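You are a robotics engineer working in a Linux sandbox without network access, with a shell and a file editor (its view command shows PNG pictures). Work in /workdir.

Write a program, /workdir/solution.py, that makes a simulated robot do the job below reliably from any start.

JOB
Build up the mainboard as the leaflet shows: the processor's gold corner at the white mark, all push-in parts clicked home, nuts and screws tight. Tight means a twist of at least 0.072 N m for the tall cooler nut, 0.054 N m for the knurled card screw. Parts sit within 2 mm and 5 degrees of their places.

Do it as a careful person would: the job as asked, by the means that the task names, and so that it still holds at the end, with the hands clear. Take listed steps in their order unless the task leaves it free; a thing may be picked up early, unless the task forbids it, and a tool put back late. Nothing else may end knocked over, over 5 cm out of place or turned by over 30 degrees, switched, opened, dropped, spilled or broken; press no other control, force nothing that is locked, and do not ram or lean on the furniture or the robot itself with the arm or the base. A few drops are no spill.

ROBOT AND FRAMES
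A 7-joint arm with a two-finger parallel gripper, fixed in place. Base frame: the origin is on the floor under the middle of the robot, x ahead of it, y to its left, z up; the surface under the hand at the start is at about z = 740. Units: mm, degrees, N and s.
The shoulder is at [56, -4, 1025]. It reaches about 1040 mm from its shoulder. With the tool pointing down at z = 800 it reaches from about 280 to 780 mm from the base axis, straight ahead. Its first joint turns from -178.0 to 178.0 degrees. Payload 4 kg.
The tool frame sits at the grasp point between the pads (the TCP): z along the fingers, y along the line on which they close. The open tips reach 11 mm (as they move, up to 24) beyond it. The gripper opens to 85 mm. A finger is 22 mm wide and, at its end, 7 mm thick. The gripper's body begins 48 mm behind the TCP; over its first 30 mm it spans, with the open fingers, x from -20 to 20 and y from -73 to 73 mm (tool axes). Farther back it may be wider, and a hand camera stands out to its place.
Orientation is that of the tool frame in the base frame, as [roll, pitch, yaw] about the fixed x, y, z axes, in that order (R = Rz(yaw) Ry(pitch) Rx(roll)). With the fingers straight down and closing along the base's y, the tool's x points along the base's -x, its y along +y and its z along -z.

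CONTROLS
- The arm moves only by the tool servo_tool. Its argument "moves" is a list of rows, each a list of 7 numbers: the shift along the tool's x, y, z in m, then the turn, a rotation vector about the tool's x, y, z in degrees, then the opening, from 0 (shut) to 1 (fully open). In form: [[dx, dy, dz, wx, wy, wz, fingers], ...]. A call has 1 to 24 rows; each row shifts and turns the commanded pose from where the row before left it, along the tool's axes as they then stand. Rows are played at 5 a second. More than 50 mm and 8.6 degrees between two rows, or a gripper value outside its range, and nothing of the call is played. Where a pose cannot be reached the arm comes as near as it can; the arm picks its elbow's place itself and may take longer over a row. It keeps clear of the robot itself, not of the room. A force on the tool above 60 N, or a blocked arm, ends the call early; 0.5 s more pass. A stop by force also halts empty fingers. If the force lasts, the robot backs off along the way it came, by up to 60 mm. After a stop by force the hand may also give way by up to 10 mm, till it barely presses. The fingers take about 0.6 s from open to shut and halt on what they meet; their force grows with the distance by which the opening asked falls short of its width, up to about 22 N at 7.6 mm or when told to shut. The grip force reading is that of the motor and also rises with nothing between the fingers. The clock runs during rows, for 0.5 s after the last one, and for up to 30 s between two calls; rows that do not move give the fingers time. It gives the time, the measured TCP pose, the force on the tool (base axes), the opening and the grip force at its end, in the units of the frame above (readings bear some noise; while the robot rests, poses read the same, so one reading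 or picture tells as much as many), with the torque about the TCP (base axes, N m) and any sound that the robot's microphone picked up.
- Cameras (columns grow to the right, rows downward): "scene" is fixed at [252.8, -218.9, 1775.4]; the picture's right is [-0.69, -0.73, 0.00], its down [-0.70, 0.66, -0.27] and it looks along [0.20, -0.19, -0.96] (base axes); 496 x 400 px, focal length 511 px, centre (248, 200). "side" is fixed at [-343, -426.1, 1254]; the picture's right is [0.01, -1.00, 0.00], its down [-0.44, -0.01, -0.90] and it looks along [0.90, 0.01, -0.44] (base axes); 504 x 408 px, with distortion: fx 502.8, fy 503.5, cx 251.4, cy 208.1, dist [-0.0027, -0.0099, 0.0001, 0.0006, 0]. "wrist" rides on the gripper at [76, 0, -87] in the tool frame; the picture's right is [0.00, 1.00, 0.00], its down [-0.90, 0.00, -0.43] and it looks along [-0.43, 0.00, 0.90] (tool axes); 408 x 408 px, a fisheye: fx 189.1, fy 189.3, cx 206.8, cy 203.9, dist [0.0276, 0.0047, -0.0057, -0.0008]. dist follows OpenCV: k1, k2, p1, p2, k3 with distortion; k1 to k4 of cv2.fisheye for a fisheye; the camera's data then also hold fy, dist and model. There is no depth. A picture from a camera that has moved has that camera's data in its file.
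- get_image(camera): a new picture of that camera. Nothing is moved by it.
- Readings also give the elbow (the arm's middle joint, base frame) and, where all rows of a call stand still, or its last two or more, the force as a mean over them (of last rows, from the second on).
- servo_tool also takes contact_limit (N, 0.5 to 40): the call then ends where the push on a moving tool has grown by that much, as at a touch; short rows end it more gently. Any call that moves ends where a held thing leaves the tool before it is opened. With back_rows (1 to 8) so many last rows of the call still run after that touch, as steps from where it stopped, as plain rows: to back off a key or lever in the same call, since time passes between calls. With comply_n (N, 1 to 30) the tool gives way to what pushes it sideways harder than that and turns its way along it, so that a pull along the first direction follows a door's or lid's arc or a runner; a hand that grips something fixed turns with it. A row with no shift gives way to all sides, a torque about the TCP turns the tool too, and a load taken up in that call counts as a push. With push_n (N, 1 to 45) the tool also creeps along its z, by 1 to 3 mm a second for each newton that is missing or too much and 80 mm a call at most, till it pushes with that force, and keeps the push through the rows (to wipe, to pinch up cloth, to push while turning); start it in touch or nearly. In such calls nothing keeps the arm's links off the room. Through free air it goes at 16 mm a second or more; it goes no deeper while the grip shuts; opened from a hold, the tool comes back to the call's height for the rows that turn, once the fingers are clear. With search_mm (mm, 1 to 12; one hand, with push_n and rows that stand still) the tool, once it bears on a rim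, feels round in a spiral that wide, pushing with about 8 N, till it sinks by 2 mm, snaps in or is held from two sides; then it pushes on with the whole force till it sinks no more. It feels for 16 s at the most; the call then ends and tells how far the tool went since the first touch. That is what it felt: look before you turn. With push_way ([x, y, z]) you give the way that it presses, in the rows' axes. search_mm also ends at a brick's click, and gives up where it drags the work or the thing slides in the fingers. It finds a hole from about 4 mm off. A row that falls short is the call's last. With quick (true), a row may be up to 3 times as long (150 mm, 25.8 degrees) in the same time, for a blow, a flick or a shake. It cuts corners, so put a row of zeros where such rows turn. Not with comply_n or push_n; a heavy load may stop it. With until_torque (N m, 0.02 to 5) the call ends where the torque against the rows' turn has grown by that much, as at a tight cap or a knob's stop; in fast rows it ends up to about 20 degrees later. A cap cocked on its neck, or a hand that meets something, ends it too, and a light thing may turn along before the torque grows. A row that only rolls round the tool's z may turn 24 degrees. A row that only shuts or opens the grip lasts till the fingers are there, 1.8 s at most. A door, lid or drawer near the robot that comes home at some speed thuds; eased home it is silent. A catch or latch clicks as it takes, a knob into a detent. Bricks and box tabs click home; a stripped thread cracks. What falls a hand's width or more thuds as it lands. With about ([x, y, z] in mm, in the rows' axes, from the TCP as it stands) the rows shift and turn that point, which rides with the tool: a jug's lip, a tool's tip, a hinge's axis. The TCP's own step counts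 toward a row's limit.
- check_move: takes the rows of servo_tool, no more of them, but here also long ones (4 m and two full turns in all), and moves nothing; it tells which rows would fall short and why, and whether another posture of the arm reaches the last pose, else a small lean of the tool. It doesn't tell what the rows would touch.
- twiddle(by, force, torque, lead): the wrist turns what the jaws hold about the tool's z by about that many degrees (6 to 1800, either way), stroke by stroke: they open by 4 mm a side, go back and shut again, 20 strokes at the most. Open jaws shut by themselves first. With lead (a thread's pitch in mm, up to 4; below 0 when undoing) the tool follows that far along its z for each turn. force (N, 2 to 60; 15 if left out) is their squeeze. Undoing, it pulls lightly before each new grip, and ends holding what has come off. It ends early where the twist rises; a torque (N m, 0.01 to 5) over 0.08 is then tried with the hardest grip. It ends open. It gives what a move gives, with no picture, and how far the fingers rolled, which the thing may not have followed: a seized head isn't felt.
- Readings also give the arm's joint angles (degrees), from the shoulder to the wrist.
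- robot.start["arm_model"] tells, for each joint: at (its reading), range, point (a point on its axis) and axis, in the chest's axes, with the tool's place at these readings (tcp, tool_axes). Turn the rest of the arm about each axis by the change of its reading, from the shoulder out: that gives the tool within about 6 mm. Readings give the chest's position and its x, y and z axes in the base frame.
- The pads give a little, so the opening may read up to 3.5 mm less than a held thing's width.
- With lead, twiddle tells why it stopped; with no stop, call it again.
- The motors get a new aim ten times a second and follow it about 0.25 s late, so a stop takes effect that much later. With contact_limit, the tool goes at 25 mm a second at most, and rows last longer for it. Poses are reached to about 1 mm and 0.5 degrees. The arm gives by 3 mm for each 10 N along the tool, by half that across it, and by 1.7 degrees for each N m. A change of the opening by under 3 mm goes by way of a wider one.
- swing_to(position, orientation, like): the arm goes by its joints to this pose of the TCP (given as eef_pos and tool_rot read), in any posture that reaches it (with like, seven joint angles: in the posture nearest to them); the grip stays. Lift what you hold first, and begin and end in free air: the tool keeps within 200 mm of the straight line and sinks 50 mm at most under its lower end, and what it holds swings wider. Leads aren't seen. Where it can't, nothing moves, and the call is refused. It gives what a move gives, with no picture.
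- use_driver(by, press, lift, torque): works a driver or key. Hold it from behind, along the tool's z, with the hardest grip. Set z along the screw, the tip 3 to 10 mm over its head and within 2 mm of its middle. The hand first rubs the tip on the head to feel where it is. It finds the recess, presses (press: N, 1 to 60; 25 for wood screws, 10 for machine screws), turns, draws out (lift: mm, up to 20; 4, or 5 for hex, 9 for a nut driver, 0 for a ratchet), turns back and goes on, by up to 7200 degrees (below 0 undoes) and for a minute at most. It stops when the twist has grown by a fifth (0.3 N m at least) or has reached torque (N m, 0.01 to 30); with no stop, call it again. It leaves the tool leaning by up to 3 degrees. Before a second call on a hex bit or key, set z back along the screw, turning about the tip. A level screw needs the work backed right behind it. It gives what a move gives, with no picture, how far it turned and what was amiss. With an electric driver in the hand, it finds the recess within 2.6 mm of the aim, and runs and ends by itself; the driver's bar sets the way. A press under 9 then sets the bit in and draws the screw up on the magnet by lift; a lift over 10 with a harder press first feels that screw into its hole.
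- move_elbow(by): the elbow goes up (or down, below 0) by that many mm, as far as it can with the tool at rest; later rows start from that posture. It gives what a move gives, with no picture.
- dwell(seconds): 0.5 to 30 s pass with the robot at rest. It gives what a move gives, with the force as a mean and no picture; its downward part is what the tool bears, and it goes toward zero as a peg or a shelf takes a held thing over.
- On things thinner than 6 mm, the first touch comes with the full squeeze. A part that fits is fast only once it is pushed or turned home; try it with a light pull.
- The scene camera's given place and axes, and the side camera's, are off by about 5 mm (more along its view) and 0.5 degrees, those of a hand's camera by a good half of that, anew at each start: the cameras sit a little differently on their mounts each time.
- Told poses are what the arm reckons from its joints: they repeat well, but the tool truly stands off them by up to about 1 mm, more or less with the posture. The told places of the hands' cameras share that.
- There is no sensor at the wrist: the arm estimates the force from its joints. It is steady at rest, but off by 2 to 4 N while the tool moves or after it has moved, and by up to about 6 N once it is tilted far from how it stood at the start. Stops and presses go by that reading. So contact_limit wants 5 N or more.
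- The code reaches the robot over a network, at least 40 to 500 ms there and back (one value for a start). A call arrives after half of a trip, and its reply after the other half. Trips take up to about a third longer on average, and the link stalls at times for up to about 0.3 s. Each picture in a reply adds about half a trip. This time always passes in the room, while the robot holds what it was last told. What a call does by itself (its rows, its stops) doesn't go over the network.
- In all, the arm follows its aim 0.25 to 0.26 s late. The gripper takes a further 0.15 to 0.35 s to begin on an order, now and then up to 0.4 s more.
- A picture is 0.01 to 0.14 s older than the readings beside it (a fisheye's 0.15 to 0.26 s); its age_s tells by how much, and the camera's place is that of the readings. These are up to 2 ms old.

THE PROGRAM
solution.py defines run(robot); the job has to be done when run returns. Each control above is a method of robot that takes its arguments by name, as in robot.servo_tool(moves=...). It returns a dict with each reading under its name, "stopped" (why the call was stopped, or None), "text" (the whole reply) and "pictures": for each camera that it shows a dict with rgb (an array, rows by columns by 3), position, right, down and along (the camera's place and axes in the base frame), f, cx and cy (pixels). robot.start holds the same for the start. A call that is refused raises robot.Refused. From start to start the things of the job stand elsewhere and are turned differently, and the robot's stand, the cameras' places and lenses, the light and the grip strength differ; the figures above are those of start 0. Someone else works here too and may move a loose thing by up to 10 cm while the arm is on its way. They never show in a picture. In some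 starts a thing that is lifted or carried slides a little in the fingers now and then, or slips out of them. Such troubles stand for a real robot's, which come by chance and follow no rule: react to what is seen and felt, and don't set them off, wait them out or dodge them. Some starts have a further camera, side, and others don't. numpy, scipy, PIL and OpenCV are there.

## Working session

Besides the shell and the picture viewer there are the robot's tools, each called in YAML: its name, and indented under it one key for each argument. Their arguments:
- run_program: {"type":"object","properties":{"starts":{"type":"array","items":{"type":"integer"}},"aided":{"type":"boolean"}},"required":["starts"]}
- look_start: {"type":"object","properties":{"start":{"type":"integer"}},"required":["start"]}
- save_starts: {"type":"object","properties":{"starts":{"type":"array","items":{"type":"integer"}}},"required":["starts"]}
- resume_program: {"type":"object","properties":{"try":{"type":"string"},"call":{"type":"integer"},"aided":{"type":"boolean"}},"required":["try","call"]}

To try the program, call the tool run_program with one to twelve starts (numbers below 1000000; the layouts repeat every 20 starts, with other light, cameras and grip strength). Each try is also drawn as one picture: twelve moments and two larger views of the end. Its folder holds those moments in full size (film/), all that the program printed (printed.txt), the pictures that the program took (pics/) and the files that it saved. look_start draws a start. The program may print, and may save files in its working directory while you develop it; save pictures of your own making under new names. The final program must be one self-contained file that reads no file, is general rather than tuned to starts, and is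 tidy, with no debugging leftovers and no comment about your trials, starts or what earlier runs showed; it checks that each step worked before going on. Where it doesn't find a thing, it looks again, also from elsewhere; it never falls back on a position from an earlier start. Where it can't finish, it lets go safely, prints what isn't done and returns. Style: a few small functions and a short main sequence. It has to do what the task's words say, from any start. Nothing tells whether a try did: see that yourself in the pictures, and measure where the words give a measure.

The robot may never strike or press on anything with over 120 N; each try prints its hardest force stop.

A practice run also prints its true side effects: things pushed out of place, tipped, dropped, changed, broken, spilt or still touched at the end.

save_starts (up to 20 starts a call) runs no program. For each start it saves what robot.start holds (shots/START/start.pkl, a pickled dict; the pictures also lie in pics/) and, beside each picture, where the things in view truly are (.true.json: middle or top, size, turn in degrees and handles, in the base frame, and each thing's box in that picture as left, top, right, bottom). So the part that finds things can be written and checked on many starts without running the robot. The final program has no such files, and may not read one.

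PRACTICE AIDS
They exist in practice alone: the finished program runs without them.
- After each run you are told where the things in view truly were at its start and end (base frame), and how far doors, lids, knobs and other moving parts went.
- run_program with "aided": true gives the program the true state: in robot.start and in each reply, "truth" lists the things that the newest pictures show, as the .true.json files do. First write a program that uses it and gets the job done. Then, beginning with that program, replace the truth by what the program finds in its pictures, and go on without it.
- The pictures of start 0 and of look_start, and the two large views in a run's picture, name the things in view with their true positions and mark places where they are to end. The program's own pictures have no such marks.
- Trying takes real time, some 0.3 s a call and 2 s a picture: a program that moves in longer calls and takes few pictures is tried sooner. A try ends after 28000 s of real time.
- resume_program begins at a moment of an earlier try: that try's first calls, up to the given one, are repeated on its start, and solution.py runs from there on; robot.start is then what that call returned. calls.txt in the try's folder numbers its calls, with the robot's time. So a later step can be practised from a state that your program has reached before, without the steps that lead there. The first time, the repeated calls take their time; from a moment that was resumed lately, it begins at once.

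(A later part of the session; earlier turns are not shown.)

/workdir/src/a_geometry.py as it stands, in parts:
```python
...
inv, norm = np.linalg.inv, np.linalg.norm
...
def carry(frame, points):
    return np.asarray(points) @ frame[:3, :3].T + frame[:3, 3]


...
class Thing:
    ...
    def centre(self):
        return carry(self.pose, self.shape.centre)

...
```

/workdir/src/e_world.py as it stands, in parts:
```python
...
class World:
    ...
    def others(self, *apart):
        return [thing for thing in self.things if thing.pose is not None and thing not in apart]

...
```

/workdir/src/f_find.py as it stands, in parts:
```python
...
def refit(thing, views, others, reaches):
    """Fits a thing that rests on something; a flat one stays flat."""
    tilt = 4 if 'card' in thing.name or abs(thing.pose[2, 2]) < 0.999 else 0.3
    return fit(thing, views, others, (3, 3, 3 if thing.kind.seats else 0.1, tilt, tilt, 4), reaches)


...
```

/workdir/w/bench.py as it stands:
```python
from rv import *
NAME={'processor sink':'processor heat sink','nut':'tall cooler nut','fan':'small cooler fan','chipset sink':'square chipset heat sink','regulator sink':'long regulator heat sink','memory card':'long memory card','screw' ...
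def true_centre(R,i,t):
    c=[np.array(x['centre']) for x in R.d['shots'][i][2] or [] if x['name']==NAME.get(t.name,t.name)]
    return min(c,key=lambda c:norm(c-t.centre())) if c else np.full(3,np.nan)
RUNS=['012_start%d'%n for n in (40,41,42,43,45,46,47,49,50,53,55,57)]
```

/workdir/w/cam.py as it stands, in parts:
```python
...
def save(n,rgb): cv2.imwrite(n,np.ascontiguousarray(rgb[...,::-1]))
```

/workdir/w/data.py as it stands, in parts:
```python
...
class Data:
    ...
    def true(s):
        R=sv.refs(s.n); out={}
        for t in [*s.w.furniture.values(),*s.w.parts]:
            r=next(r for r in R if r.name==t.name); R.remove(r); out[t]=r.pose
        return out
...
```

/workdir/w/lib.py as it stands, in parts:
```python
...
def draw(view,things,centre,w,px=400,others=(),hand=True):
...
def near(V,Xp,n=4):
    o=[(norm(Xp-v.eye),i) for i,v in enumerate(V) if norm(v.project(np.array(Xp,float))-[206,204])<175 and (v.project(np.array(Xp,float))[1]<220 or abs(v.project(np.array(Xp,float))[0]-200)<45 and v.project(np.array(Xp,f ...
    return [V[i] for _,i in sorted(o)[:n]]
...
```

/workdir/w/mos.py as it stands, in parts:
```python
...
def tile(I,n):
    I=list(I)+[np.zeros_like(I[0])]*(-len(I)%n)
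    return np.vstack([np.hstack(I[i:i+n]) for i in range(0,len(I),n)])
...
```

```bash
cd /workdir/runs; grep -h "search_mm" 012*/log.txt | sed -E 's/.*j3 -?[0-9]+ //' | cut -c1-330 | sed -E 's/-?[0-9]+(\.[0-9]+)?/N/g' | sort | uniq -c | sort -rn | head -20; echo; grep -h -A1 "INSTALL \(screw\|nut\)" -A3 012*/log.txt | grep search_mm | cut -c1-400 | head -20; grep -h "twiddle" 012_start41/log.txt | cut -c1-420; cat /tmp/s1.out | cut -c1-250
```

```text
     16 the tool went since the first touch: [N, N, N]
     13 the tool went since the first touch: [N, N, N] | heard: snap | stopped in row N: it sank and bears again, or is held from two sides; the commanded pose is now the measured one
     12 the tool went since the first touch: [N, N, N] | stopped in row N: it sank and bears again, or is held from two sides; the commanded pose is now the measured one
      1 the tool went since the first touch: [N, N, N] | stops so far: N

   #877 t1798 servo_tool 6 {'push_n': 8, 'search_mm': 4} [-116.   137.2  115.9] F [-5.   0.3  8.8] Tz 0.14 w 12.8 j3 -10 the tool went since the first touch: [0.7, -0.3, -4.0] | stops so far: 1
   #272 t530 servo_tool 6 {'push_n': 8, 'search_mm': 4} [-115.8  137.8  118.6] F [ 0.8 -0.6  1.8] Tz 0.01 w 12.8 j3 12 the tool went since the first touch: [-0.4, 1.4, -2.1] | stopped in row 6: it sank and bears again, or is held from two sides; the commanded pose is now the measured one
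   #520 t1199 servo_tool 6 {'push_n': 8, 'search_mm': 4} [-55.3 136.6 119.8] F [ 1.  -0.2 -1. ] Tz 0.16 w 12.8 j3 15 the tool went since the first touch: [-0.3, 0.3, -0.4] | stopped in row 6: it sank and bears again, or is held from two sides; the commanded pose is now the measured one
   #500 t923 servo_tool 6 {'push_n': 8, 'search_mm': 4} [-5.  28.8 83.5] F [-10.2   3.4   7.1] Tz 0.07 w 16.0 j3 23 the tool went since the first touch: [0.6, -0.3, -1.1]
   #536 t1168 servo_tool 6 {'push_n': 8, 'search_mm': 4} [108.   28.2  83.4] F [ 1.1 -0.9 -1.5] Tz -0.13 w 15.6 j3 10 the tool went since the first touch: [0.0, 0.4, -0.2] | stopped in row 6: it sank and bears again, or is held from two sides; the commanded pose is now the measured one
   #283 t572 servo_tool 6 {'push_n': 8, 'search_mm': 4} [-4.5 27.9 84.1] F [-0.2 -1.7  0.9] Tz -0.02 w 16.1 j3 -11 the tool went since the first touch: [0.1, 0.2, -0.4] | stopped in row 6: it sank and bears again, or is held from two sides; the commanded pose is now the measured one
   #322 t822 servo_tool 6 {'push_n': 8, 'search_mm': 4} [108.2  28.1  82.2] F [ 3.3 -2.7  4.7] Tz 0.0 w 15.6 j3 14 the tool went since the first touch: [-0.1, 0.0, -1.0]
   #501 t877 servo_tool 6 {'push_n': 8, 'search_mm': 4} [-4.4 28.  83.3] F [-0.6 -0.5  1.6] Tz 0.19 w 16.1 j3 19 the tool went since the first touch: [0.0, 0.4, -0.6] | stopped in row 6: it sank and bears again, or is held from two sides; the commanded pose is now the measured one
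   #538 t1127 servo_tool 6 {'push_n': 8, 'search_mm': 4} [108.5  28.   82.6] F [-14.5  -3.9   8.1] Tz 0.11 w 16.1 j3 18 the tool went since the first touch: [0.2, 0.5, -1.3]
   #380 t666 servo_tool 6 {'push_n': 8, 'search_mm': 4} [-117.1  137.1  118.1] F [-9.7 -4.8  7.8] Tz 0.05 w 12.8 j3 3 the tool went since the first touch: [0.1, 0.1, -1.0]
   #423 t908 servo_tool 6 {'push_n': 8, 'search_mm': 4} [-54.8 136.5 118.7] F [-1.5  0.  -1.1] Tz 0.13 w 12.8 j3 2 the tool went since the first touch: [-0.3, 0.3, -0.4] | stopped in row 6: it sank and bears again, or is held from two sides; the commanded pose is now the measured one
   #1709 t2977 servo_tool 6 {'push_n': 8, 'search_mm': 4} [-116.5  136.2  117.8] F [-0.4  0.1 -1.1] Tz 0.17 w 13.2 j3 1 the tool went since the first touch: [-0.3, 0.2, -0.4] | stopped in row 6: it sank and bears again, or is held from two sides; the commanded pose is now the measured one
   #371 t716 servo_tool 6 {'push_n': 8, 'search_mm': 4} [-3.5 28.1 82.6] F [6.5 7.6 8.4] Tz 0.2 w 15.9 j3 -19 the tool went since the first touch: [-0.1, 0.0, -1.3]
   #785 t1631 servo_tool 6 {'push_n': 8, 'search_mm': 4} [-120.8  136.   117.3] F [0.8 0.7 1. ] Tz 0.06 w 12.7 j3 19 the tool went since the first touch: [2.3, 4.4, -5.2] | stopped in row 6: it sank and bears again, or is held from two sides; the commanded pose is now the measured one
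   #279 t596 twiddle 0 {'by': 720, 'force': 15, 'torque': 0.081, 'lead': 0.7} [-115.8  136.9  117.5] F [ 0.4  0.6 -0.5] Tz 0.09 w 19.6 j3 24 fingers rolled: 720.0 | strokes: 6
   #280 t654 twiddle 0 {'by': 720, 'force': 15, 'torque': 0.081, 'lead': 0.7} [-115.9  137.   115.8] F [ 1.5  0.9 -0.2] Tz 0.27 w 19.6 j3 23 fingers rolled: 720.0 | strokes: 6
   #281 t718 twiddle 0 {'by': 720, 'force': 15, 'torque': 0.081, 'lead': 0.7} [-116.2  137.2  114.5] F [ 0.1  2.3 -0.5] Tz 0.1 w 19.6 j3 10 fingers rolled: 640.0 | strokes: 7 | stopped: the twist at the wrist rose to the torque asked for
   #527 t1264 twiddle 0 {'by': 720, 'force': 15, 'torque': 0.081, 'lead': 0.7} [-55.5 136.4 117.9] F [1.4 0.3 0. ] Tz -0.01 w 19.6 j3 35 fingers rolled: 720.0 | strokes: 5
   #528 t1321 twiddle 0 {'by': 720, 'force': 15, 'torque': 0.081, 'lead': 0.7} [-55.4 136.6 117.2] F [ 1.4  0.7 -0.1] Tz 0.1 w 19.6 j3 37 fingers rolled: 720.0 | strokes: 5
   #529 t1384 twiddle 0 {'by': 720, 'force': 15, 'torque': 0.081, 'lead': 0.7} [-55.1 136.6 116.7] F [ 0.6  0.2 -2.2] Tz 0.13 w 19.6 j3 9 fingers rolled: 633.0 | strokes: 6 | stopped: the twist at the wrist rose to the torque asked for
60 87s    |  (11)
61 72s tray:4(m553) beeper:12(m21)   |  (11)
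62 76s stand:544(m24) rack:512(m90) beeper:270(m14) chipset:4(m203) nut:360(m12) screw:129(m12)   | nut? scr? bee? nut? nut? (14)
63 74s    | bee? (12)
64 53s    | gra? (12)
65 54s network:3(m87)   |  (11)
```

```bash
cd /workdir/runs; grep -n -v "picture" 012_start47/log.txt | grep -n "PLAN\|TROUBLE\|found\|sits\|INSTALL\|DONE\|GAVE" | head -30 | cut -c1-220; echo; awk 'NR>=95 && NR<=175' 012_start47/log.txt | cut -c1-200
```

```text
47:66:PLAN processor [299.9 -34.9  22.9] up [0.0, -0.0, 1.0] -> seat cost 0.0+0.8+2.9 w30.0 z [0.0, -0.0, -1.0] out 0 [] cpu 0
63:84:TROUBLE processor
97:133:found processor [56.9 25.5 20.3] [0.11, 0.0, 0.99]
98:134:PLAN processor [56.9 25.5 20.3] up [0.11, 0.0, 0.99] -> seat cost 0.0+0.7+2.9 w30.0 z [0.11, -0.01, -0.99] out 0 [] cpu 0
112:149:TROUBLE processor
148:200:found processor [58.5 23.8 20.3] [0.1, -0.02, 0.99]
149:201:PLAN processor [58.5 23.8 20.3] up [0.1, -0.02, 0.99] -> seat cost 0.0+1.1+2.9 w30.0 z [0.09, -0.05, -0.99] out 0 [] cpu 0
162:215:TROUBLE processor
196:264:found processor [60.7 28.1 20.8] [0.11, 0.02, 0.99]
197:265:PLAN processor [60.7 28.1 20.8] up [0.11, 0.02, 0.99] -> seat cost 0.0+0.8+2.9 w30.0 z [0.11, -0.02, -0.99] out 0 [] cpu 0
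210:279:TROUBLE processor
245:329:found processor [70.  55.  21.2] [0.02, -0.04, 1.0]
246:330:PLAN processor [70.  55.  21.2] up [0.02, -0.04, 1.0] -> seat cost 0.0+0.7+2.9 w30.0 z [0.01, -0.05, -1.0] out 0 [] cpu 0
262:348:INSTALL processor seat tool at [51.7 28.4 42.3] z [0.01, 0.0, -1.0]
273:361:sits processor True
274:362:DONE processor t607
275:363:PLAN beeper [ 212.4 -152.7    7.3] up [0.0, 0.0, 1.0] -> seat cost 0.6+0.6+0.6 w12.0 z [-0.01, -0.21, -0.98] out 0 [] cpu 0
291:381:INSTALL beeper seat tool at [ -46.1 -102.3   45.9] z [-0.15, -0.14, -0.98]
297:387:DONE beeper t634
302:394:sits beeper True
303:395:PLAN memory card [285.8  82.4  22.3] up [-0.0, -0.01, 1.0] -> seat cost 0.6+0.3+0.3 w3.6 z [0.19, 0.08, -0.98] out 0 [] cpu 0
321:415:INSTALL memory card seat tool at [ 44.1 -41.3  54.4] z [0.19, -0.0, -0.98]
327:421:DONE memory card t679
332:428:sits memory card True
333:429:PLAN memory card [272.1 111.8  22.1] up [-0.0, -0.01, 1.0] -> seat cost 0.6+0.3+3.5 w3.6 z [0.19, 0.08, -0.98] out 0 [] cpu 0
352:450:INSTALL memory card seat tool at [ 42.5 -61.4  54.5] z [0.23, -0.0, -0.97]
365:463:DONE memory card t740
370:470:sits memory card False
371:471:PLAN memory card [258.4 140.5  21.8] up [-0.0, -0.01, 1.0] -> seat cost 0.6+1.1+3.6 w3.6 z [0.19, 0.08, -0.98] out 0 [] cpu 0
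389:491:INSTALL memory card seat tool at [ 43.1 -81.2  54.6] z [0.2, -0.01, -0.98]

   #91 t185 dwell 0  [-21.7 -10.6 160.4] F [-2.3 -1.4  0.6] Tz 0.02 w 85.2 j3 10 
   #92 picture 24
   #93 t186 servo_tool 1  [-21.7 -10.6 160.5] F [-2.  -1.6  0.9] Tz 0.04 w 85.2 j3 10 
   #94 t194 swing_to 0  [ 22.5 -10.2 160.4] F [-2.4 -1.1  1. ] Tz 0.15 w 85.2 j3 -0 
   #95 t195 servo_tool 1  [ 22.5 -10.3 160.4] F [-2.2 -1.2  0.9] Tz 0.14 w 85.2 j3 -0 
   #96 t196 dwell 0  [ 22.5 -10.3 160.4] F [-2.3 -1.6  0.7] Tz 0.13 w 85.2 j3 -0 
   #97 picture 25
   #98 t200 servo_tool 14  [ 310.2 -205.3  194.5] F [-0.2 -1.3  0.1] Tz 0.16 w 85.2 j3 16 
   #99 t201 dwell 0  [ 310.1 -205.2  194.4] F [-0.9 -0.6 -0.6] Tz 0.15 w 85.2 j3 16 
   #100 picture 26
   #101 t203 servo_tool 7  [ 110.2 -205.7  193.7] F [-2.8 -1.5  0.6] Tz 0.1 w 85.2 j3 14 
   #102 t204 dwell 0  [ 110.7 -205.6  193.6] F [-2.5 -1.   0.1] Tz 0.1 w 85.2 j3 14 
   #103 picture 27
   #104 t207 servo_tool 7  [-110.6 -206.8  193.1] F [-1.3 -1.3  0.7] Tz 0.09 w 85.2 j3 6 
   #105 t208 dwell 0  [-110.  -206.8  193.1] F [-1.9 -0.9  1.4] Tz 0.09 w 85.2 j3 6 
   #106 picture 28
   #107 t210 servo_tool 7  [-310.6 -206.5  193. ] F [-2.1 -1.   1.2] Tz 0.13 w 85.2 j3 2 
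   #108 t211 dwell 0  [-310.1 -206.3  193.2] F [-1.9 -1.2  0.2] Tz 0.15 w 85.2 j3 2 
   #109 picture 29
   #110 t214 servo_tool 7  [-309.5   11.7  176.7] F [-3.2 -0.6  1.5] Tz 0.18 w 85.2 j3 5 
   #111 t215 dwell 0  [-309.7   11.5  176.9] F [-2.7 -0.9  1.3] Tz 0.12 w 85.2 j3 5 
   #112 picture 30
   #113 t217 servo_tool 7  [-109.1   11.   177.3] F [-1.4 -1.7 -0.5] Tz 0.03 w 85.2 j3 2 
   #114 t218 dwell 0  [-109.6   11.6  176.3] F [-2.4 -2.   0. ] Tz 0.07 w 85.2 j3 2 
   #115 picture 31
   #116 t221 servo_tool 7  [110.4  10.6 176.5] F [-2.7 -1.4  0.9] Tz 0.17 w 85.2 j3 0 
   #117 t222 dwell 0  [109.7  11.3 177.4] F [-2.8 -1.9  1.4] Tz 0.13 w 85.2 j3 0 
   #118 picture 32
   #119 t224 servo_tool 7  [310.3  10.8 175.8] F [-1.1 -1.1 -0.3] Tz 0.1 w 85.2 j3 -0 
   #120 t225 dwell 0  [310.   10.8 175.8] F [-1.3 -1.4 -0.4] Tz 0.13 w 85.2 j3 -0 
   #121 picture 33
   #122 t234 servo_tool 14  [  6.9  21.3 105.2] F [-3.2  0.2  0.4] Tz -0.08 w 85.2 j3 11 
   #123 t235 dwell 0  [  6.6  21.5 105.4] F [-2.3  0.3  0.6] Tz -0.06 w 85.2 j3 11 
   #124 picture 34
   #125 t240 servo_tool 21  [102.5   5.6 104.3] F [-2.5  0.   0.2] Tz 0.11 w 85.2 j3 -2 
   #126 t242 dwell 0  [102.6   5.5 104. ] F [-1.9 -0.4 -0.1] Tz 0.1 w 85.2 j3 -2 
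   #127 picture 35
stock; cpu 41
found processor [56.9 25.5 20.3] [0.11, 0.0, 0.99]
PLAN processor [56.9 25.5 20.3] up [0.11, 0.0, 0.99] -> seat cost 0.0+0.7+2.9 w30.0 z [0.11, -0.01, -0.99] out 0 [] cpu 0
   #128 t246 servo_tool 5  [ 50.3  25.9 109. ] F [-2.5 -1.5  0.4] Tz 0.17 w 42.5 j3 -12 
   #129 t247 dwell 0  [ 50.4  25.8 108.7] F [-2.  -0.9  0.8] Tz 0.19 w 42.5 j3 -12 
   #130 picture 36
confirm processor True q0.40 gain1.74 moved [-0.1  0.2  0.7] [-1.8  2.3  0.1]
   #131 t248 servo_tool 1  [50.6 26.5 78.5] F [-1.  -0.5  1.3] Tz 0.07 w 42.5 j3 -10 
   #132 t250 dwell 0  [50.4 26.2 78.2] F [-1.5 -1.1  1.1] Tz 0.09 w 42.5 j3 -10 
   #133 t250 servo_tool 1  [48.7 26.5 79. ] F [-1.9 -1.3  1.6] Tz 0.08 w 42.5 j3 -10 
   #134 t252 servo_tool 1 {'contact_limit': 9} [53.  25.6 43.5] F [-1.5 -1.2  1.3] Tz 0.17 w 42.5 j3 -9 
   #135 t254 dwell 0  [52.6 26.  44. ] F [-1.2 -2.2  0.8] Tz 0.12 w 42.5 j3 -9 
   #136 t256 servo_tool 3  [52.9 27.1 47. ] F [-1.4 -1.5  6.1] Tz 0.09 w 0.0 j3 -9 
   #137 t258 servo_tool 3  [53.  27.  47.2] F [-1.1 -0.6  1.4] Tz 0.08 w 41.9 j3 -9 
   #138 t259 servo_tool 1  [48.7 26.5 79.1] F [-1.4 -1.4  0.6] Tz 0.12 w 41.9 j3 -9 
   #139 t260 dwell 0  [48.7 26.4 78.6] F [-1.7 -1.4  0.4] Tz 0.13 w 41.9 j3 -9 
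   #140 t261 servo_tool 2  [ 48.9  26.3 123.9] F [-1.9 -0.6 -0.3] Tz 0.06 w 41.9 j3 -10 
TROUBLE processor
   #141 t262 servo_tool 1  [ 48.9  26.5 124. ] F [-1.8  0.2 -0.2] Tz 0.04 w 85.2 j3 -10 
   #142 t271 swing_to 0  [ 31.1  30.4 161. ] F [-1.3 -0.8  0.2] Tz 0.1 w 85.2 j3 1 
   #143 t272 servo_tool 1  [ 31.1  30.3 160.6] F [-1.8 -0.8  0.4] Tz 0.07 w 85.2 j3 1 
   #144 t273 dwell 0  [ 31.1  30.3 160.7] F [-1.7 -0.9  0.8] Tz 0.07 w 85.2 j3 1 
   #145 picture 37
   #146 t277 servo_tool 14  [ 52.7  -0.7 160.9] F [-1.8 -0.5  0.7] Tz -0.02 w 85.2 j3 -10 
   #147 t278 dwell 0  [ 52.6  -0.4 161.1] F [-1.5 -0.2  1.6] Tz 0.01 w 85.2 j3 -10 
   #148 picture 38
   #149 t281 servo_tool 14  [ 82.   20.8 161.3] F [-1.6  0.7  0.6] Tz 0.15 w 85.2 j3 -20 
   #150 t283 dwell 0  [ 82.1  20.9 161.3] F [-2.2 -0.1  0.1] Tz 0.15 w 85.2 j3 -20 
   #151 picture 39
   #152 t288 servo_tool 24  [-22.2 -10.1 161.5] F [-2.   0.3  0.6] Tz -0.1 w 85.2 j3 -3 
   #153 t290 dwell 0  [-21.9 -10.1 161.3] F [-2.  -0.6 -0.2] Tz -0.09 w 85.2 j3 -3 
   #154 picture 40
   #155 t291 servo_tool 1  [-21.9 -10.1 161.4] F [-1.6 -0.2 -0.4] Tz -0.11 w 85.2 j3 -3 
   #156 t299 swing_to 0  [ 22.2  -9.8 159.9] F [-1.5 -1.4  1.6] Tz 0.1 w 85.2 j3 -0 
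   #157 t300 servo_tool 1  [ 22.2  -9.8 160.2] F [-1.6 -1.3  1.6] Tz 0.08 w 85.2 j3 -0 
   #158 t301 dwell 0  [ 22.2  -9.8 160. ] F [-1.9 -1.3  1.8] Tz 0.09 w 85.2 j3 -0 
   #159 picture 41
   #160 t304 servo_tool 14  [ 310.3 -206.7  194.1] F [-2.   0.2  0.4] Tz 0.13 w 85.2 j3 16 
   #161 t306 dwell 0  [ 309.8 -206.2  194.3] F [-2.4  0.3  0.3] Tz 0.13 w 85.2 j3 16 
   #162 picture 42
   #163 t308 servo_tool 7  [ 110.5 -205.7  193. ] F [-3.3 -1.2  0.9] Tz 0.02 w 85.2 j3 14 
   #164 t309 dwell 0  [ 111.1 -205.5  192.7] F [-2.9 -1.   0.1] Tz 0.06 w 85.2 j3 14 
   #165 picture 43
   #166 t311 servo_tool 7  [-110.7 -205.5  193.6] F [-1.9 -1.1  0.1] Tz 0.08 w 85.2 j3 6 
```

```bash
cd /workdir/runs; grep -n -A16 "PLAN network" 012_start40/log.txt | grep -v picture | cut -c1-260 | head -60; cat /workdir/w/rv.py /workdir/w/pl.py; cat /tmp/s1.out | tail -n +7 | cut -c1-250
```

```text
93:PLAN network card [ -15.1 -142.5   19.6] up [-0.02, 1.0, 0.07] -> [ 438.7 -209.9    8.2] cost 1.0+0.3+0.3 w16.1 z [0.02, 0.07, -1.0] out 0 [] cpu 1
94-   #85 t184 servo_tool 5  [ -37.1 -145.6  106.2] F [-1.1  0.4 -2. ] Tz 0.03 w 28.4 j3 -25 
95-   #86 t186 dwell 0  [ -37.1 -145.6  105.8] F [-1.3  0.  -1.4] Tz 0.07 w 28.4 j3 -25 
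97-confirm network card True q0.40 gain3.37 moved [ 0.5 -0.   0.1] [ 0.5  0.2 -0.1]
98-   #88 t188 servo_tool 1  [ -36.6 -146.1   75.3] F [-1.7 -0.7 -0.8] Tz 0.05 w 28.4 j3 -23 
99-   #89 t189 dwell 0  [ -36.4 -146.1   75.7] F [-1.8 -0.1 -1.3] Tz 0.0 w 28.4 j3 -23 
100-   #90 t190 servo_tool 1  [ -36.5 -144.7   75.7] F [-2.1 -0.9  0. ] Tz -0.03 w 28.4 j3 -23 
101-   #91 t192 servo_tool 1 {'contact_limit': 9} [ -36.7 -143.1   40.8] F [-1.2  1.8 -0.7] Tz 0.09 w 28.4 j3 -20 
102-   #92 t194 dwell 0  [ -36.4 -143.    41.1] F [-1.3  0.8 -1.2] Tz 0.07 w 28.4 j3 -20 
103-   #93 t195 servo_tool 1  [ -35.6 -142.2   41.2] F [-1.4 -0.1 -0.8] Tz 0.06 w 28.4 j3 -20 
104-   #94 t197 servo_tool 3  [ -35.7 -142.7   41.3] F [-2.6  1.5 -0.2] Tz 0.09 w 16.1 j3 -20 
105-   #95 t198 servo_tool 1 {'contact_limit': 20} [ -35.7 -142.6   42.9] F [-3.2  0.8 -2.1] Tz 0.15 w 16.5 j3 -20 stopped in row 1: contact
106-   #96 t200 servo_tool 2  [ -36.2 -140.3   93.4] F [-2.2  1.8 -0.1] Tz -0.01 w 0.0 j3 -24 stopped in row 2: the held thing left the tool; the commanded pose is now the measured one
107-   #97 t201 dwell 0  [ -36.2 -140.2   93.2] F [-2.1  1.2 -0.1] Tz 0.01 w 0.0 j3 -24 
108-   #98 t203 servo_tool 3  [ -36.2 -140.1   93.2] F [-1.9  0.7 -0.3] Tz 0.0 w 12.1 j3 -24 
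109-   #99 t204 servo_tool 1  [ -35.8 -139.9  126.5] F [-1.4  0.7 -3.1] Tz -0.07 w 12.1 j3 -27 
--
158:PLAN network card [ -15.1 -142.2   22.2] up [-0.04, 1.0, 0.06] -> [ 439.3 -209.9    8.2] cost 1.0+0.3+0.3 w16.1 z [0.04, 0.06, -1.0] out 0 [] cpu 1
159-   #145 t298 servo_tool 14  [ -37.4 -145.6  107. ] F [-3.5 -0.8  0.2] Tz -0.08 w 28.4 j3 -18 
160-   #146 t299 dwell 0  [ -37.3 -145.7  107.1] F [-2.6 -0.2  0.9] Tz -0.1 w 28.4 j3 -18 
162-confirm network card True q0.37 gain3.27 moved [ 0.1 -0.1  0. ] [0.6 0.7 0.2]
163-   #148 t301 servo_tool 1  [ -38.8 -144.8   77.8] F [-1.5 -0.8  0.9] Tz 0.22 w 28.4 j3 -17 
164-   #149 t303 dwell 0  [ -38.5 -144.    77.9] F [-3.2 -0.4  0.4] Tz 0.23 w 28.4 j3 -17 
165-   #150 t304 servo_tool 1  [ -38.5 -144.    77.8] F [-3.1 -0.4  0.7] Tz 0.25 w 28.4 j3 -17 
166-   #151 t306 servo_tool 1 {'contact_limit': 9} [ -37.7 -142.9   42.6] F [-0.1  0.9  0.7] Tz 0.03 w 28.4 j3 -14 
167-   #152 t307 dwell 0  [ -37.6 -142.8   43. ] F [-0.5  0.9  0.8] Tz 0.06 w 28.4 j3 -14 
168-   #153 t308 servo_tool 1  [ -36.8 -141.8   42.9] F [-0.6  1.5  0.9] Tz 0.13 w 28.4 j3 -14 
169-   #154 t310 servo_tool 3  [ -36.9 -142.2   42.6] F [-1.6  2.6  2.4] Tz 0.14 w 16.1 j3 -14 
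170-   #155 t312 servo_tool 1 {'contact_limit': 20} [ -36.7 -142.1   44.1] F [-2.5  0.3 -1.7] Tz 0.12 w 16.1 j3 -14 stopped in row 1: contact
171-   #156 t314 servo_tool 24  [ -35.1 -139.9   92.6] F [-2.1  0.4 -1.4] Tz 0.05 w 0.0 j3 -17 stopped in row 4: the held thing left the tool; the commanded pose is now the measured one
172-   #157 t315 dwell 0  [ -36.4 -140.5   92.3] F [-2.2 -0.9 -0.8] Tz 0.06 w 0.0 j3 -17 
173-   #158 t317 servo_tool 3  [ -36.5 -140.4   92.3] F [-1.6 -0.4 -0.1] Tz 0.03 w 12.1 j3 -17 
174-   #159 t318 servo_tool 1  [ -36.4 -140.7  125.6] F [-1.8 -0.7 -2.8] Tz -0.09 w 12.1 j3 -19 
--
221:PLAN network card [ -13.4 -139.1   24.3] up [-0.06, 1.0, 0.03] -> [ 440.2 -209.9    8.2] cost 1.0+0.3+0.3 w16.1 z [0.06, 0.04, -1.0] out 0 [] cpu 1
222-   #203 t405 servo_tool 14  [ -37.6 -141.7  108.4] F [-3.1 -0.1 -2. ] Tz -0.06 w 27.9 j3 -41 
223-   #204 t407 dwell 0  [ -37.6 -141.7  108.4] F [-2.  -0.2 -1.3] Tz -0.06 w 27.9 j3 -41 
225-confirm network card True q0.38 gain3.01 moved [ 0.1 -0.2 -0.2] [1.1 1.4 0.1]
226-   #206 t408 servo_tool 1  [ -37.8 -141.3   79. ] F [-1.9 -0.3  1. ] Tz 0.06 w 27.9 j3 -38 
227-   #207 t410 dwell 0  [ -37.7 -141.5   79.2] F [-1.5 -0.5  0.8] Tz 0.06 w 27.9 j3 -38 
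228-   #208 t412 servo_tool 1 {'contact_limit': 9} [ -35.2 -140.4   43.7] F [-2.2  0.8  1.8] Tz 0.11 w 27.9 j3 -35 
229-   #209 t413 dwell 0  [ -35.3 -140.2   44.2] F [-2.3  1.5  1.3] Tz 0.07 w 27.9 j3 -35 
230-   #210 t415 servo_tool 3  [ -35.3 -139.8   44. ] F [-1.4  0.8  1. ] Tz 0.15 w 16.1 j3 -35 
231-   #211 t417 servo_tool 1 {'contact_limit': 20} [ -35.5 -139.7   45.2] F [-1.4  0.  -2.8] Tz 0.21 w 16.1 j3 -35 stopped in row 1: contact
232-   #212 t418 servo_tool 2  [ -36.5 -137.2   93.4] F [-3.3  1.1 -1. ] Tz 0.05 w 0.0 j3 -39 stopped in row 2: the held thing left the tool; the commanded pose is now the measured one
233-   #213 t420 dwell 0  [ -36.4 -137.4   93.3] F [-2.9  0.7 -0.8] Tz 0.0 w 0.0 j3 -39 
234-   #214 t422 servo_tool 3  [ -36.4 -137.4   93.3] F [-3.   0.5 -0.3] Tz 0.0 w 12.1 j3 -39 
235-   #215 t423 servo_tool 1  [ -36.6 -137.7  125.5] F [-1.4  1.5 -1. ] Tz 0.01 w 12.1 j3 -41 
236-TROUBLE network card
237-   #216 t425 servo_tool 1  [ -36.7 -137.7  125.6] F [-2.   1.1 -0.1] Tz 0.04 w 85.1 j3 -41 
--
283:PLAN network card [ -12.4 -137.7   24.4] up [-0.07, 1.0, 0.04] -> [ 439.  -209.9    8.2] cost 1.0+0.3+0.3 w16.1 z [0.06, 0.04, -1.0] out 0 [] cpu 1
284-   #260 t515 servo_tool 15  [ -37.4 -142.   110.3] F [-3.3 -1.5 -1.6] Tz 0.28 w 27.9 j3 -41 
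285-   #261 t516 dwell 0  [ -37.1 -141.9  110.3] F [-3.1 -0.9 -1. ] Tz 0.28 w 27.9 j3 -41 
287-confirm network card True q0.40 gain3.08 moved [0.3 0.3 0.2] [1.1 2.  0.1]
288-   #263 t518 servo_tool 1  [ -36.9 -140.8   79.2] F [-3.7 -0.4  0.6] Tz 0.13 w 27.9 j3 -38 
289-   #264 t520 dwell 0  [ -36.9 -140.6   79.6] F [-3.7  0.  -0.7] Tz 0.14 w 27.9 j3 -38 
290-   #265 t522 servo_tool 1 {'contact_limit': 9} [ -35.2 -138.5   44.2] F [-2.9 -0.9  1.7] Tz 0.0 w 27.9 j3 -35 
291-   #266 t523 dwell 0  [ -35.2 -138.4   44.5] F [-2.4 -0.5  1.6] Tz 0.0 w 27.9 j3 -35 
292-   #267 t524 servo_tool 1  [ -35.2 -138.4   44.4] F [-2.4 -0.7  1.7] Tz -0.05 w 27.9 j3 -35 
from lib import *
def tcp_of(r):
    T=pose(r['eef_pos']); T[:3,:3]=Rotation.from_euler('xyz',r['tool_rot'],degrees=True).as_matrix(); return T
class Rec:
    def __init__(s,run):
        s.dir=glob.glob(f'/workdir/runs/*{run}')[-1]; s.d=load(s.dir+'/rec.pkl'); s.E=s.d['events']
        class F: start=s.d['start']
        s.w=w=World(F); w.mount,w.gain=s.d['mount'],s.d['gain']; lo,hi=s.d['table']; w.table.shape=Shape(('wood',False,lo[0],hi[0]),step=20); s.V={}
    def view(s,i):
        if i not in s.V:
            p,r,_=s.d['shots'][i]; p=dict(p,rgb=cv2.imdecode(p['rgb'],1))
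            s.V[i]=View(p,Thing('hand',hand(round(r['grip_width'])),tcp_of(r)),s.w.lens,s.w.mount,s.w.gain)
        return s.V[i]
    def at(s,e):
        w=s.w
        for t,(n,p,st) in zip(w.things,e['things']): t.pose,t.state=p,st
        w.level=w.board.pose[2,3]
        c=[t for t in w.things if t.name==e['name'] and t.pose is not None]; t=min(c,key=lambda t:norm((t.pose-e['pose'])[:3,3])); t.pose=e['pose']
        return w,t,[s.view(i) for i in e['shots']]
    def pick(s,tag=None,name=None): return [e for e in s.E if tag in(None,e['tag']) and (name is None or e['name']==name)]
    def show(s,e,px=300,size=None,dots=True):
        w,t,V=s.at(e)
        return [label(draw(v,[t]*dots,t.centre(),size or 2.2*t.shape.radius+25,px,w.others(t)),f"{e['tag']} {i}") for v,i in zip(V,e['shots'])]
from sv import *
from multiprocessing import Pool
def mkworld(n):
    w,V=calsv(n); R=refs(n)
    for t in [*w.furniture.values(),*w.parts]:
        r=next(r for r in R if r.name==t.name); R.remove(r); t.pose=r.pose
        if t.shape.rod.all(): t.pose=t.pose@spin(Z,np.degrees(np.arctan2(-t.pose[2,0],t.pose[2,1])))
    for k in ('memory card','processor','coin cell'):
        for t,h in zip([t for t in w.parts if t.name==k],homes(w,PART[k])): t.pose=h; t.state='home'
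    return w
def sim(w,part,seats,log,chain=()):
    for k in range(4):
        bed_down(w,part); t0=time.time(); pick,put=Planner(w,part,chain).plan(seats); dt=time.time()-t0
        bl=pick.blockers+put.blockers
        if bl:
            log.append(f'[{part.name[:4]} blocked by {bl[0].name[:4]}]'); sim(w,bl[0],None,log,(*chain,part)); continue
        seat=put.seat; part.pose=put.frame; c=pick.cost+put.cost+pick.grasp.cost
        if not seat or c>7 or dt>5:
            log.append(f"{part.name[:4]}{'>seat' if seat else '>%d,%d'%tuple(carry(inv(w.board.pose),part.centre())[:2])} c{pick.cost:.0f}+{put.cost:.0f}+{pick.grasp.cost:.0f}"+(f' t{dt:.0f}' if dt>2 else '')+(' slide' if pick.out else ''))
        part.state='seated' if seat else 'loose'
        if seat or seats is None: return
    raise Trouble('loop '+part.name)
def why(w,part,frame=None,seat=False):
    import collections
    pl=Planner(w,part); C=collections.Counter(); frame=part.pose if frame is None else frame; O=pl.obstacles
    def worst(g): g=np.where(pl.movable,9,g); k=g.argmin(); return O.owner[k].name+str(k-list(O.owner).index(O.owner[k])),g[k]
    for g in part.kind.grasps:
        tool=w.arm.eased(frame@g.tool,7)[0]
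        if tool[2,2]>.2: continue
        closed=Thing('',hand(round(g.width)),tool); op=Thing('',hand(round(min(g.width+6,85))),tool)
        if w.arm.posture(tool)[0] is None: r='reach'
        elif worst(O.gaps(closed))[1]<-.3: r='closed '+worst(O.gaps(closed))[0]
        elif pl.access(frame,g,seat=seat): r='OK'
        elif pl.access(frame,g,trapped=True): r='trapped'
        elif Obstacles([part.at(frame)]).room(op,-40*tool[:3,2])<1: r='self'
        elif worst(O.gaps(op,-40*tool[:3,2]))[1]<-.3: r='open '+worst(O.gaps(op,-40*tool[:3,2]))[0]
        else: r='other'
        C[r]+=1
    return dict(C)
def go(n):
    w=mkworld(n); log=[]; t0=time.time()
    for kind in PARTS:
        for part,(x,y,z,yaw) in zip([p for p in w.parts if p.kind is kind],kind.seats):
            seat=w.board.pose@P(x,y,z,yaw)
            try: sim(w,part,seat,log)
            except Trouble as e: log.append('!!!'+str(e)+str(part.pose[2,:3].round(1))+str({k:v for k,v in why(w,part).items() if k[:2]!='cl' or 'table' in k})); part.pose=seat; part.state='seated'
    return f'{n} ({time.time()-t0:.0f}s): '+'; '.join(log)
if __name__=='__main__':
    with Pool(2) as p:
        for r in p.imap(go,[int(a) for a in sys.argv[1:]] or range(20)): print(r,flush=True)
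66 77s    |  (11)
67 75s    |  (11)
68 57s    |  (11)
```

```bash
cd /workdir/w; cat > v8.py <<'E'
from data import *
D=Data('013_start60'); w=D.w; T=D.true()
for t in T: t.pose=T[t]
i,p=[(i,p) for i,p in enumerate(w.parts) if p.name=='network card'][0]
V=[D.V[k] for k in D.tags['close',i]]+near(D.V[:15],p.centre(),4)
refit(p,V,w.others(p),(5,2.5,1.5)); B=inv(w.board.pose)
print((B@p.pose).round(2)); 
for c in p.shape.corners: q=carry(B@p.pose,c); print(q.min(0),q.max(0))
ims=[draw(v,[],p.centre(),150,440) for v in V[:3]]+[draw(v,[p,w.board],p.centre(),150,440) for v in V[:3]]
save(tile(ims,3),'t.png')
E
python3 v8.py
```

```text
[[  -1.     -0.01    0.01  -49.21]
 [   0.01   -0.07    1.   -178.29]
 [  -0.01    1.      0.07   11.04]
 [   0.      0.      0.      1.  ]]
[ -49.12 -169.42   10.97] [  38.98 -113.91   17.78]
[  -0.23 -179.17   10.93] [  19.84 -173.63   13.19]
[  -0.18 -173.99   11.31] [  19.9  -168.85   13.54]
[ -50.33 -169.91    8.73] [ -48.37 -104.76   31.37]
[ -67.95 -107.07   13.07] [ -49.37 -104.55   31.35]
[ -62.4  -105.51   19.35] [ -56.6  -105.04   25.13]
[ -49.09 -150.26   13.98] [ -28.73 -133.08   27.6 ]
[ -15.01 -151.37   14.36] [  -4.72 -131.39   21.61]
[   1.05 -151.3    14.59] [  17.25 -134.37   17.23]Traceback (most recent call last):
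  File "/workdir/w/v8.py", line 10, in <module>
    save(tile(ims,3),'t.png')
    ~~~~^^^^^^^^^^^^^^^^^^^^^
  File "/workdir/w/cam.py", line 38, in save
    def save(n,rgb): cv2.imwrite(n,np.ascontiguousarray(rgb[...,::-1]))
                                                        ~~~^^^^^^^^^^
TypeError: string indices must be integers, not 'tuple'
```

View /workdir/w/t.png

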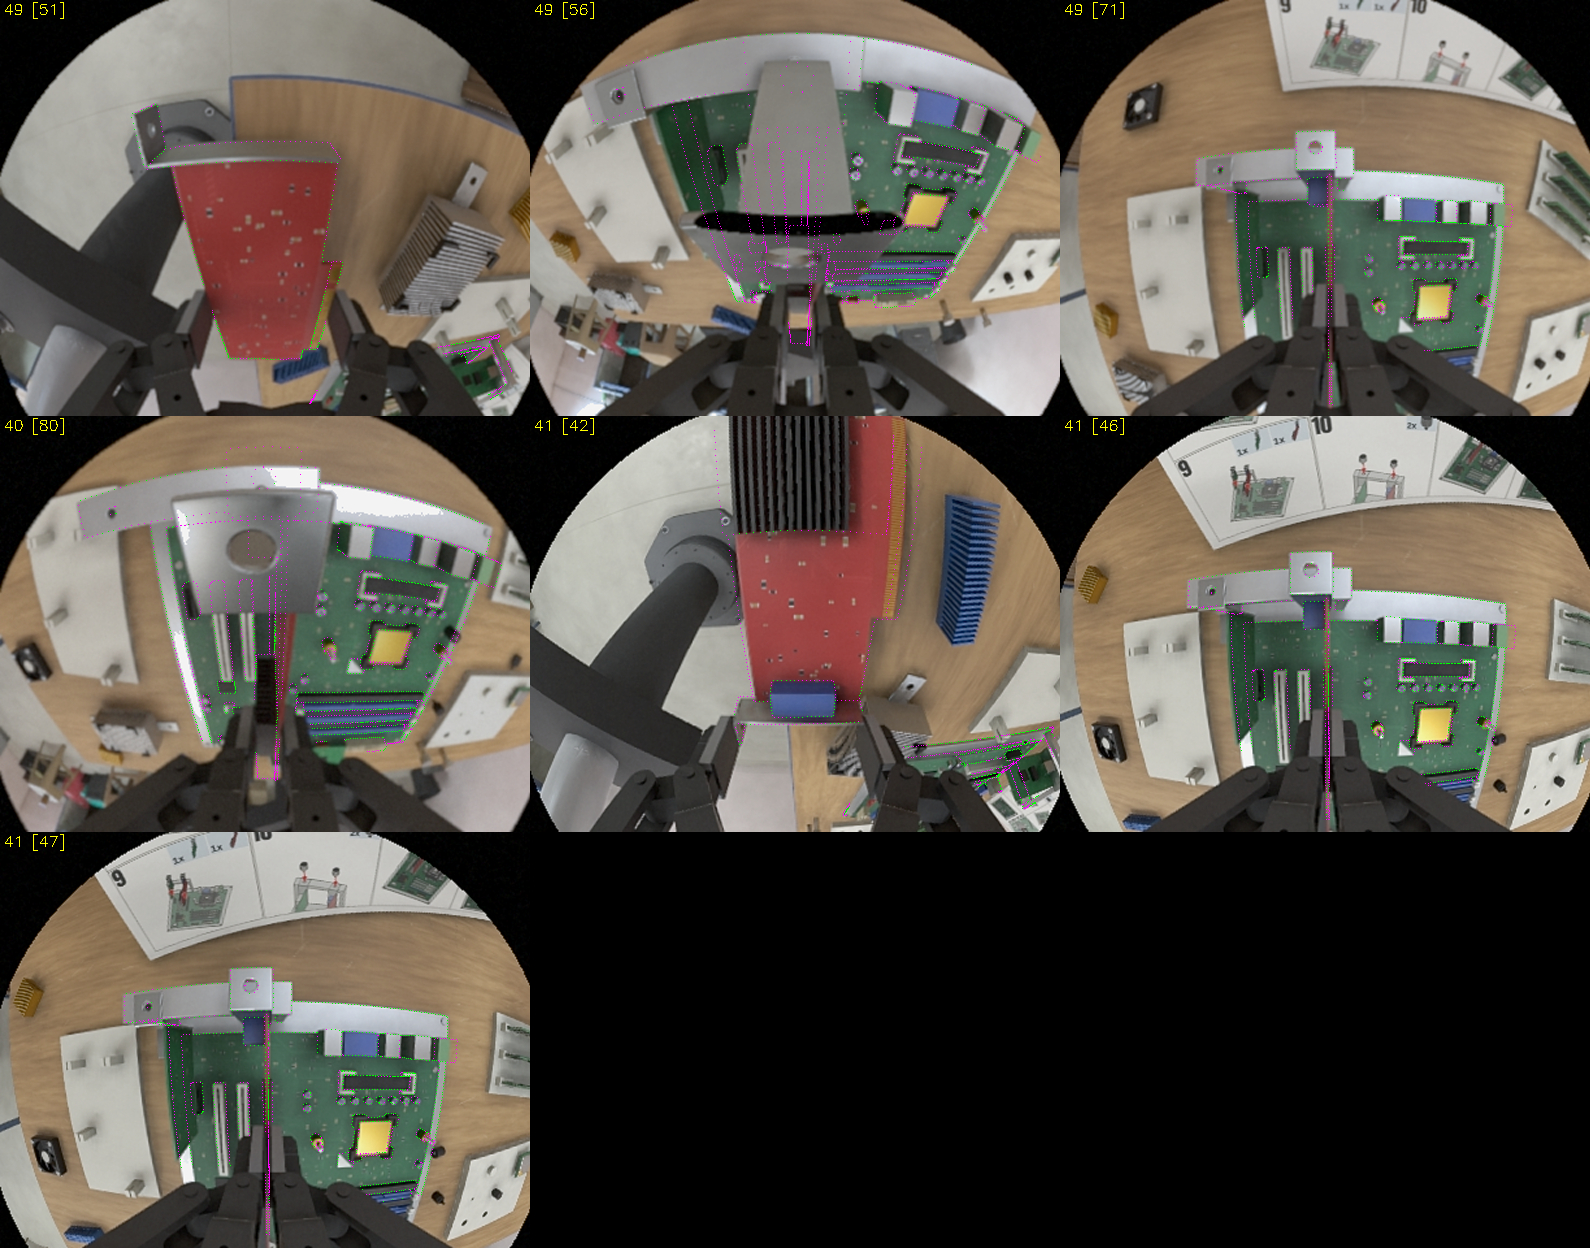

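```bash
cd /workdir/w; sed -i "s/save(tile(ims,3),'t.png')/save('t.png',tile(ims,3))/" v8.py; python3 v8.py >/dev/null
```

```text
(no output)
```

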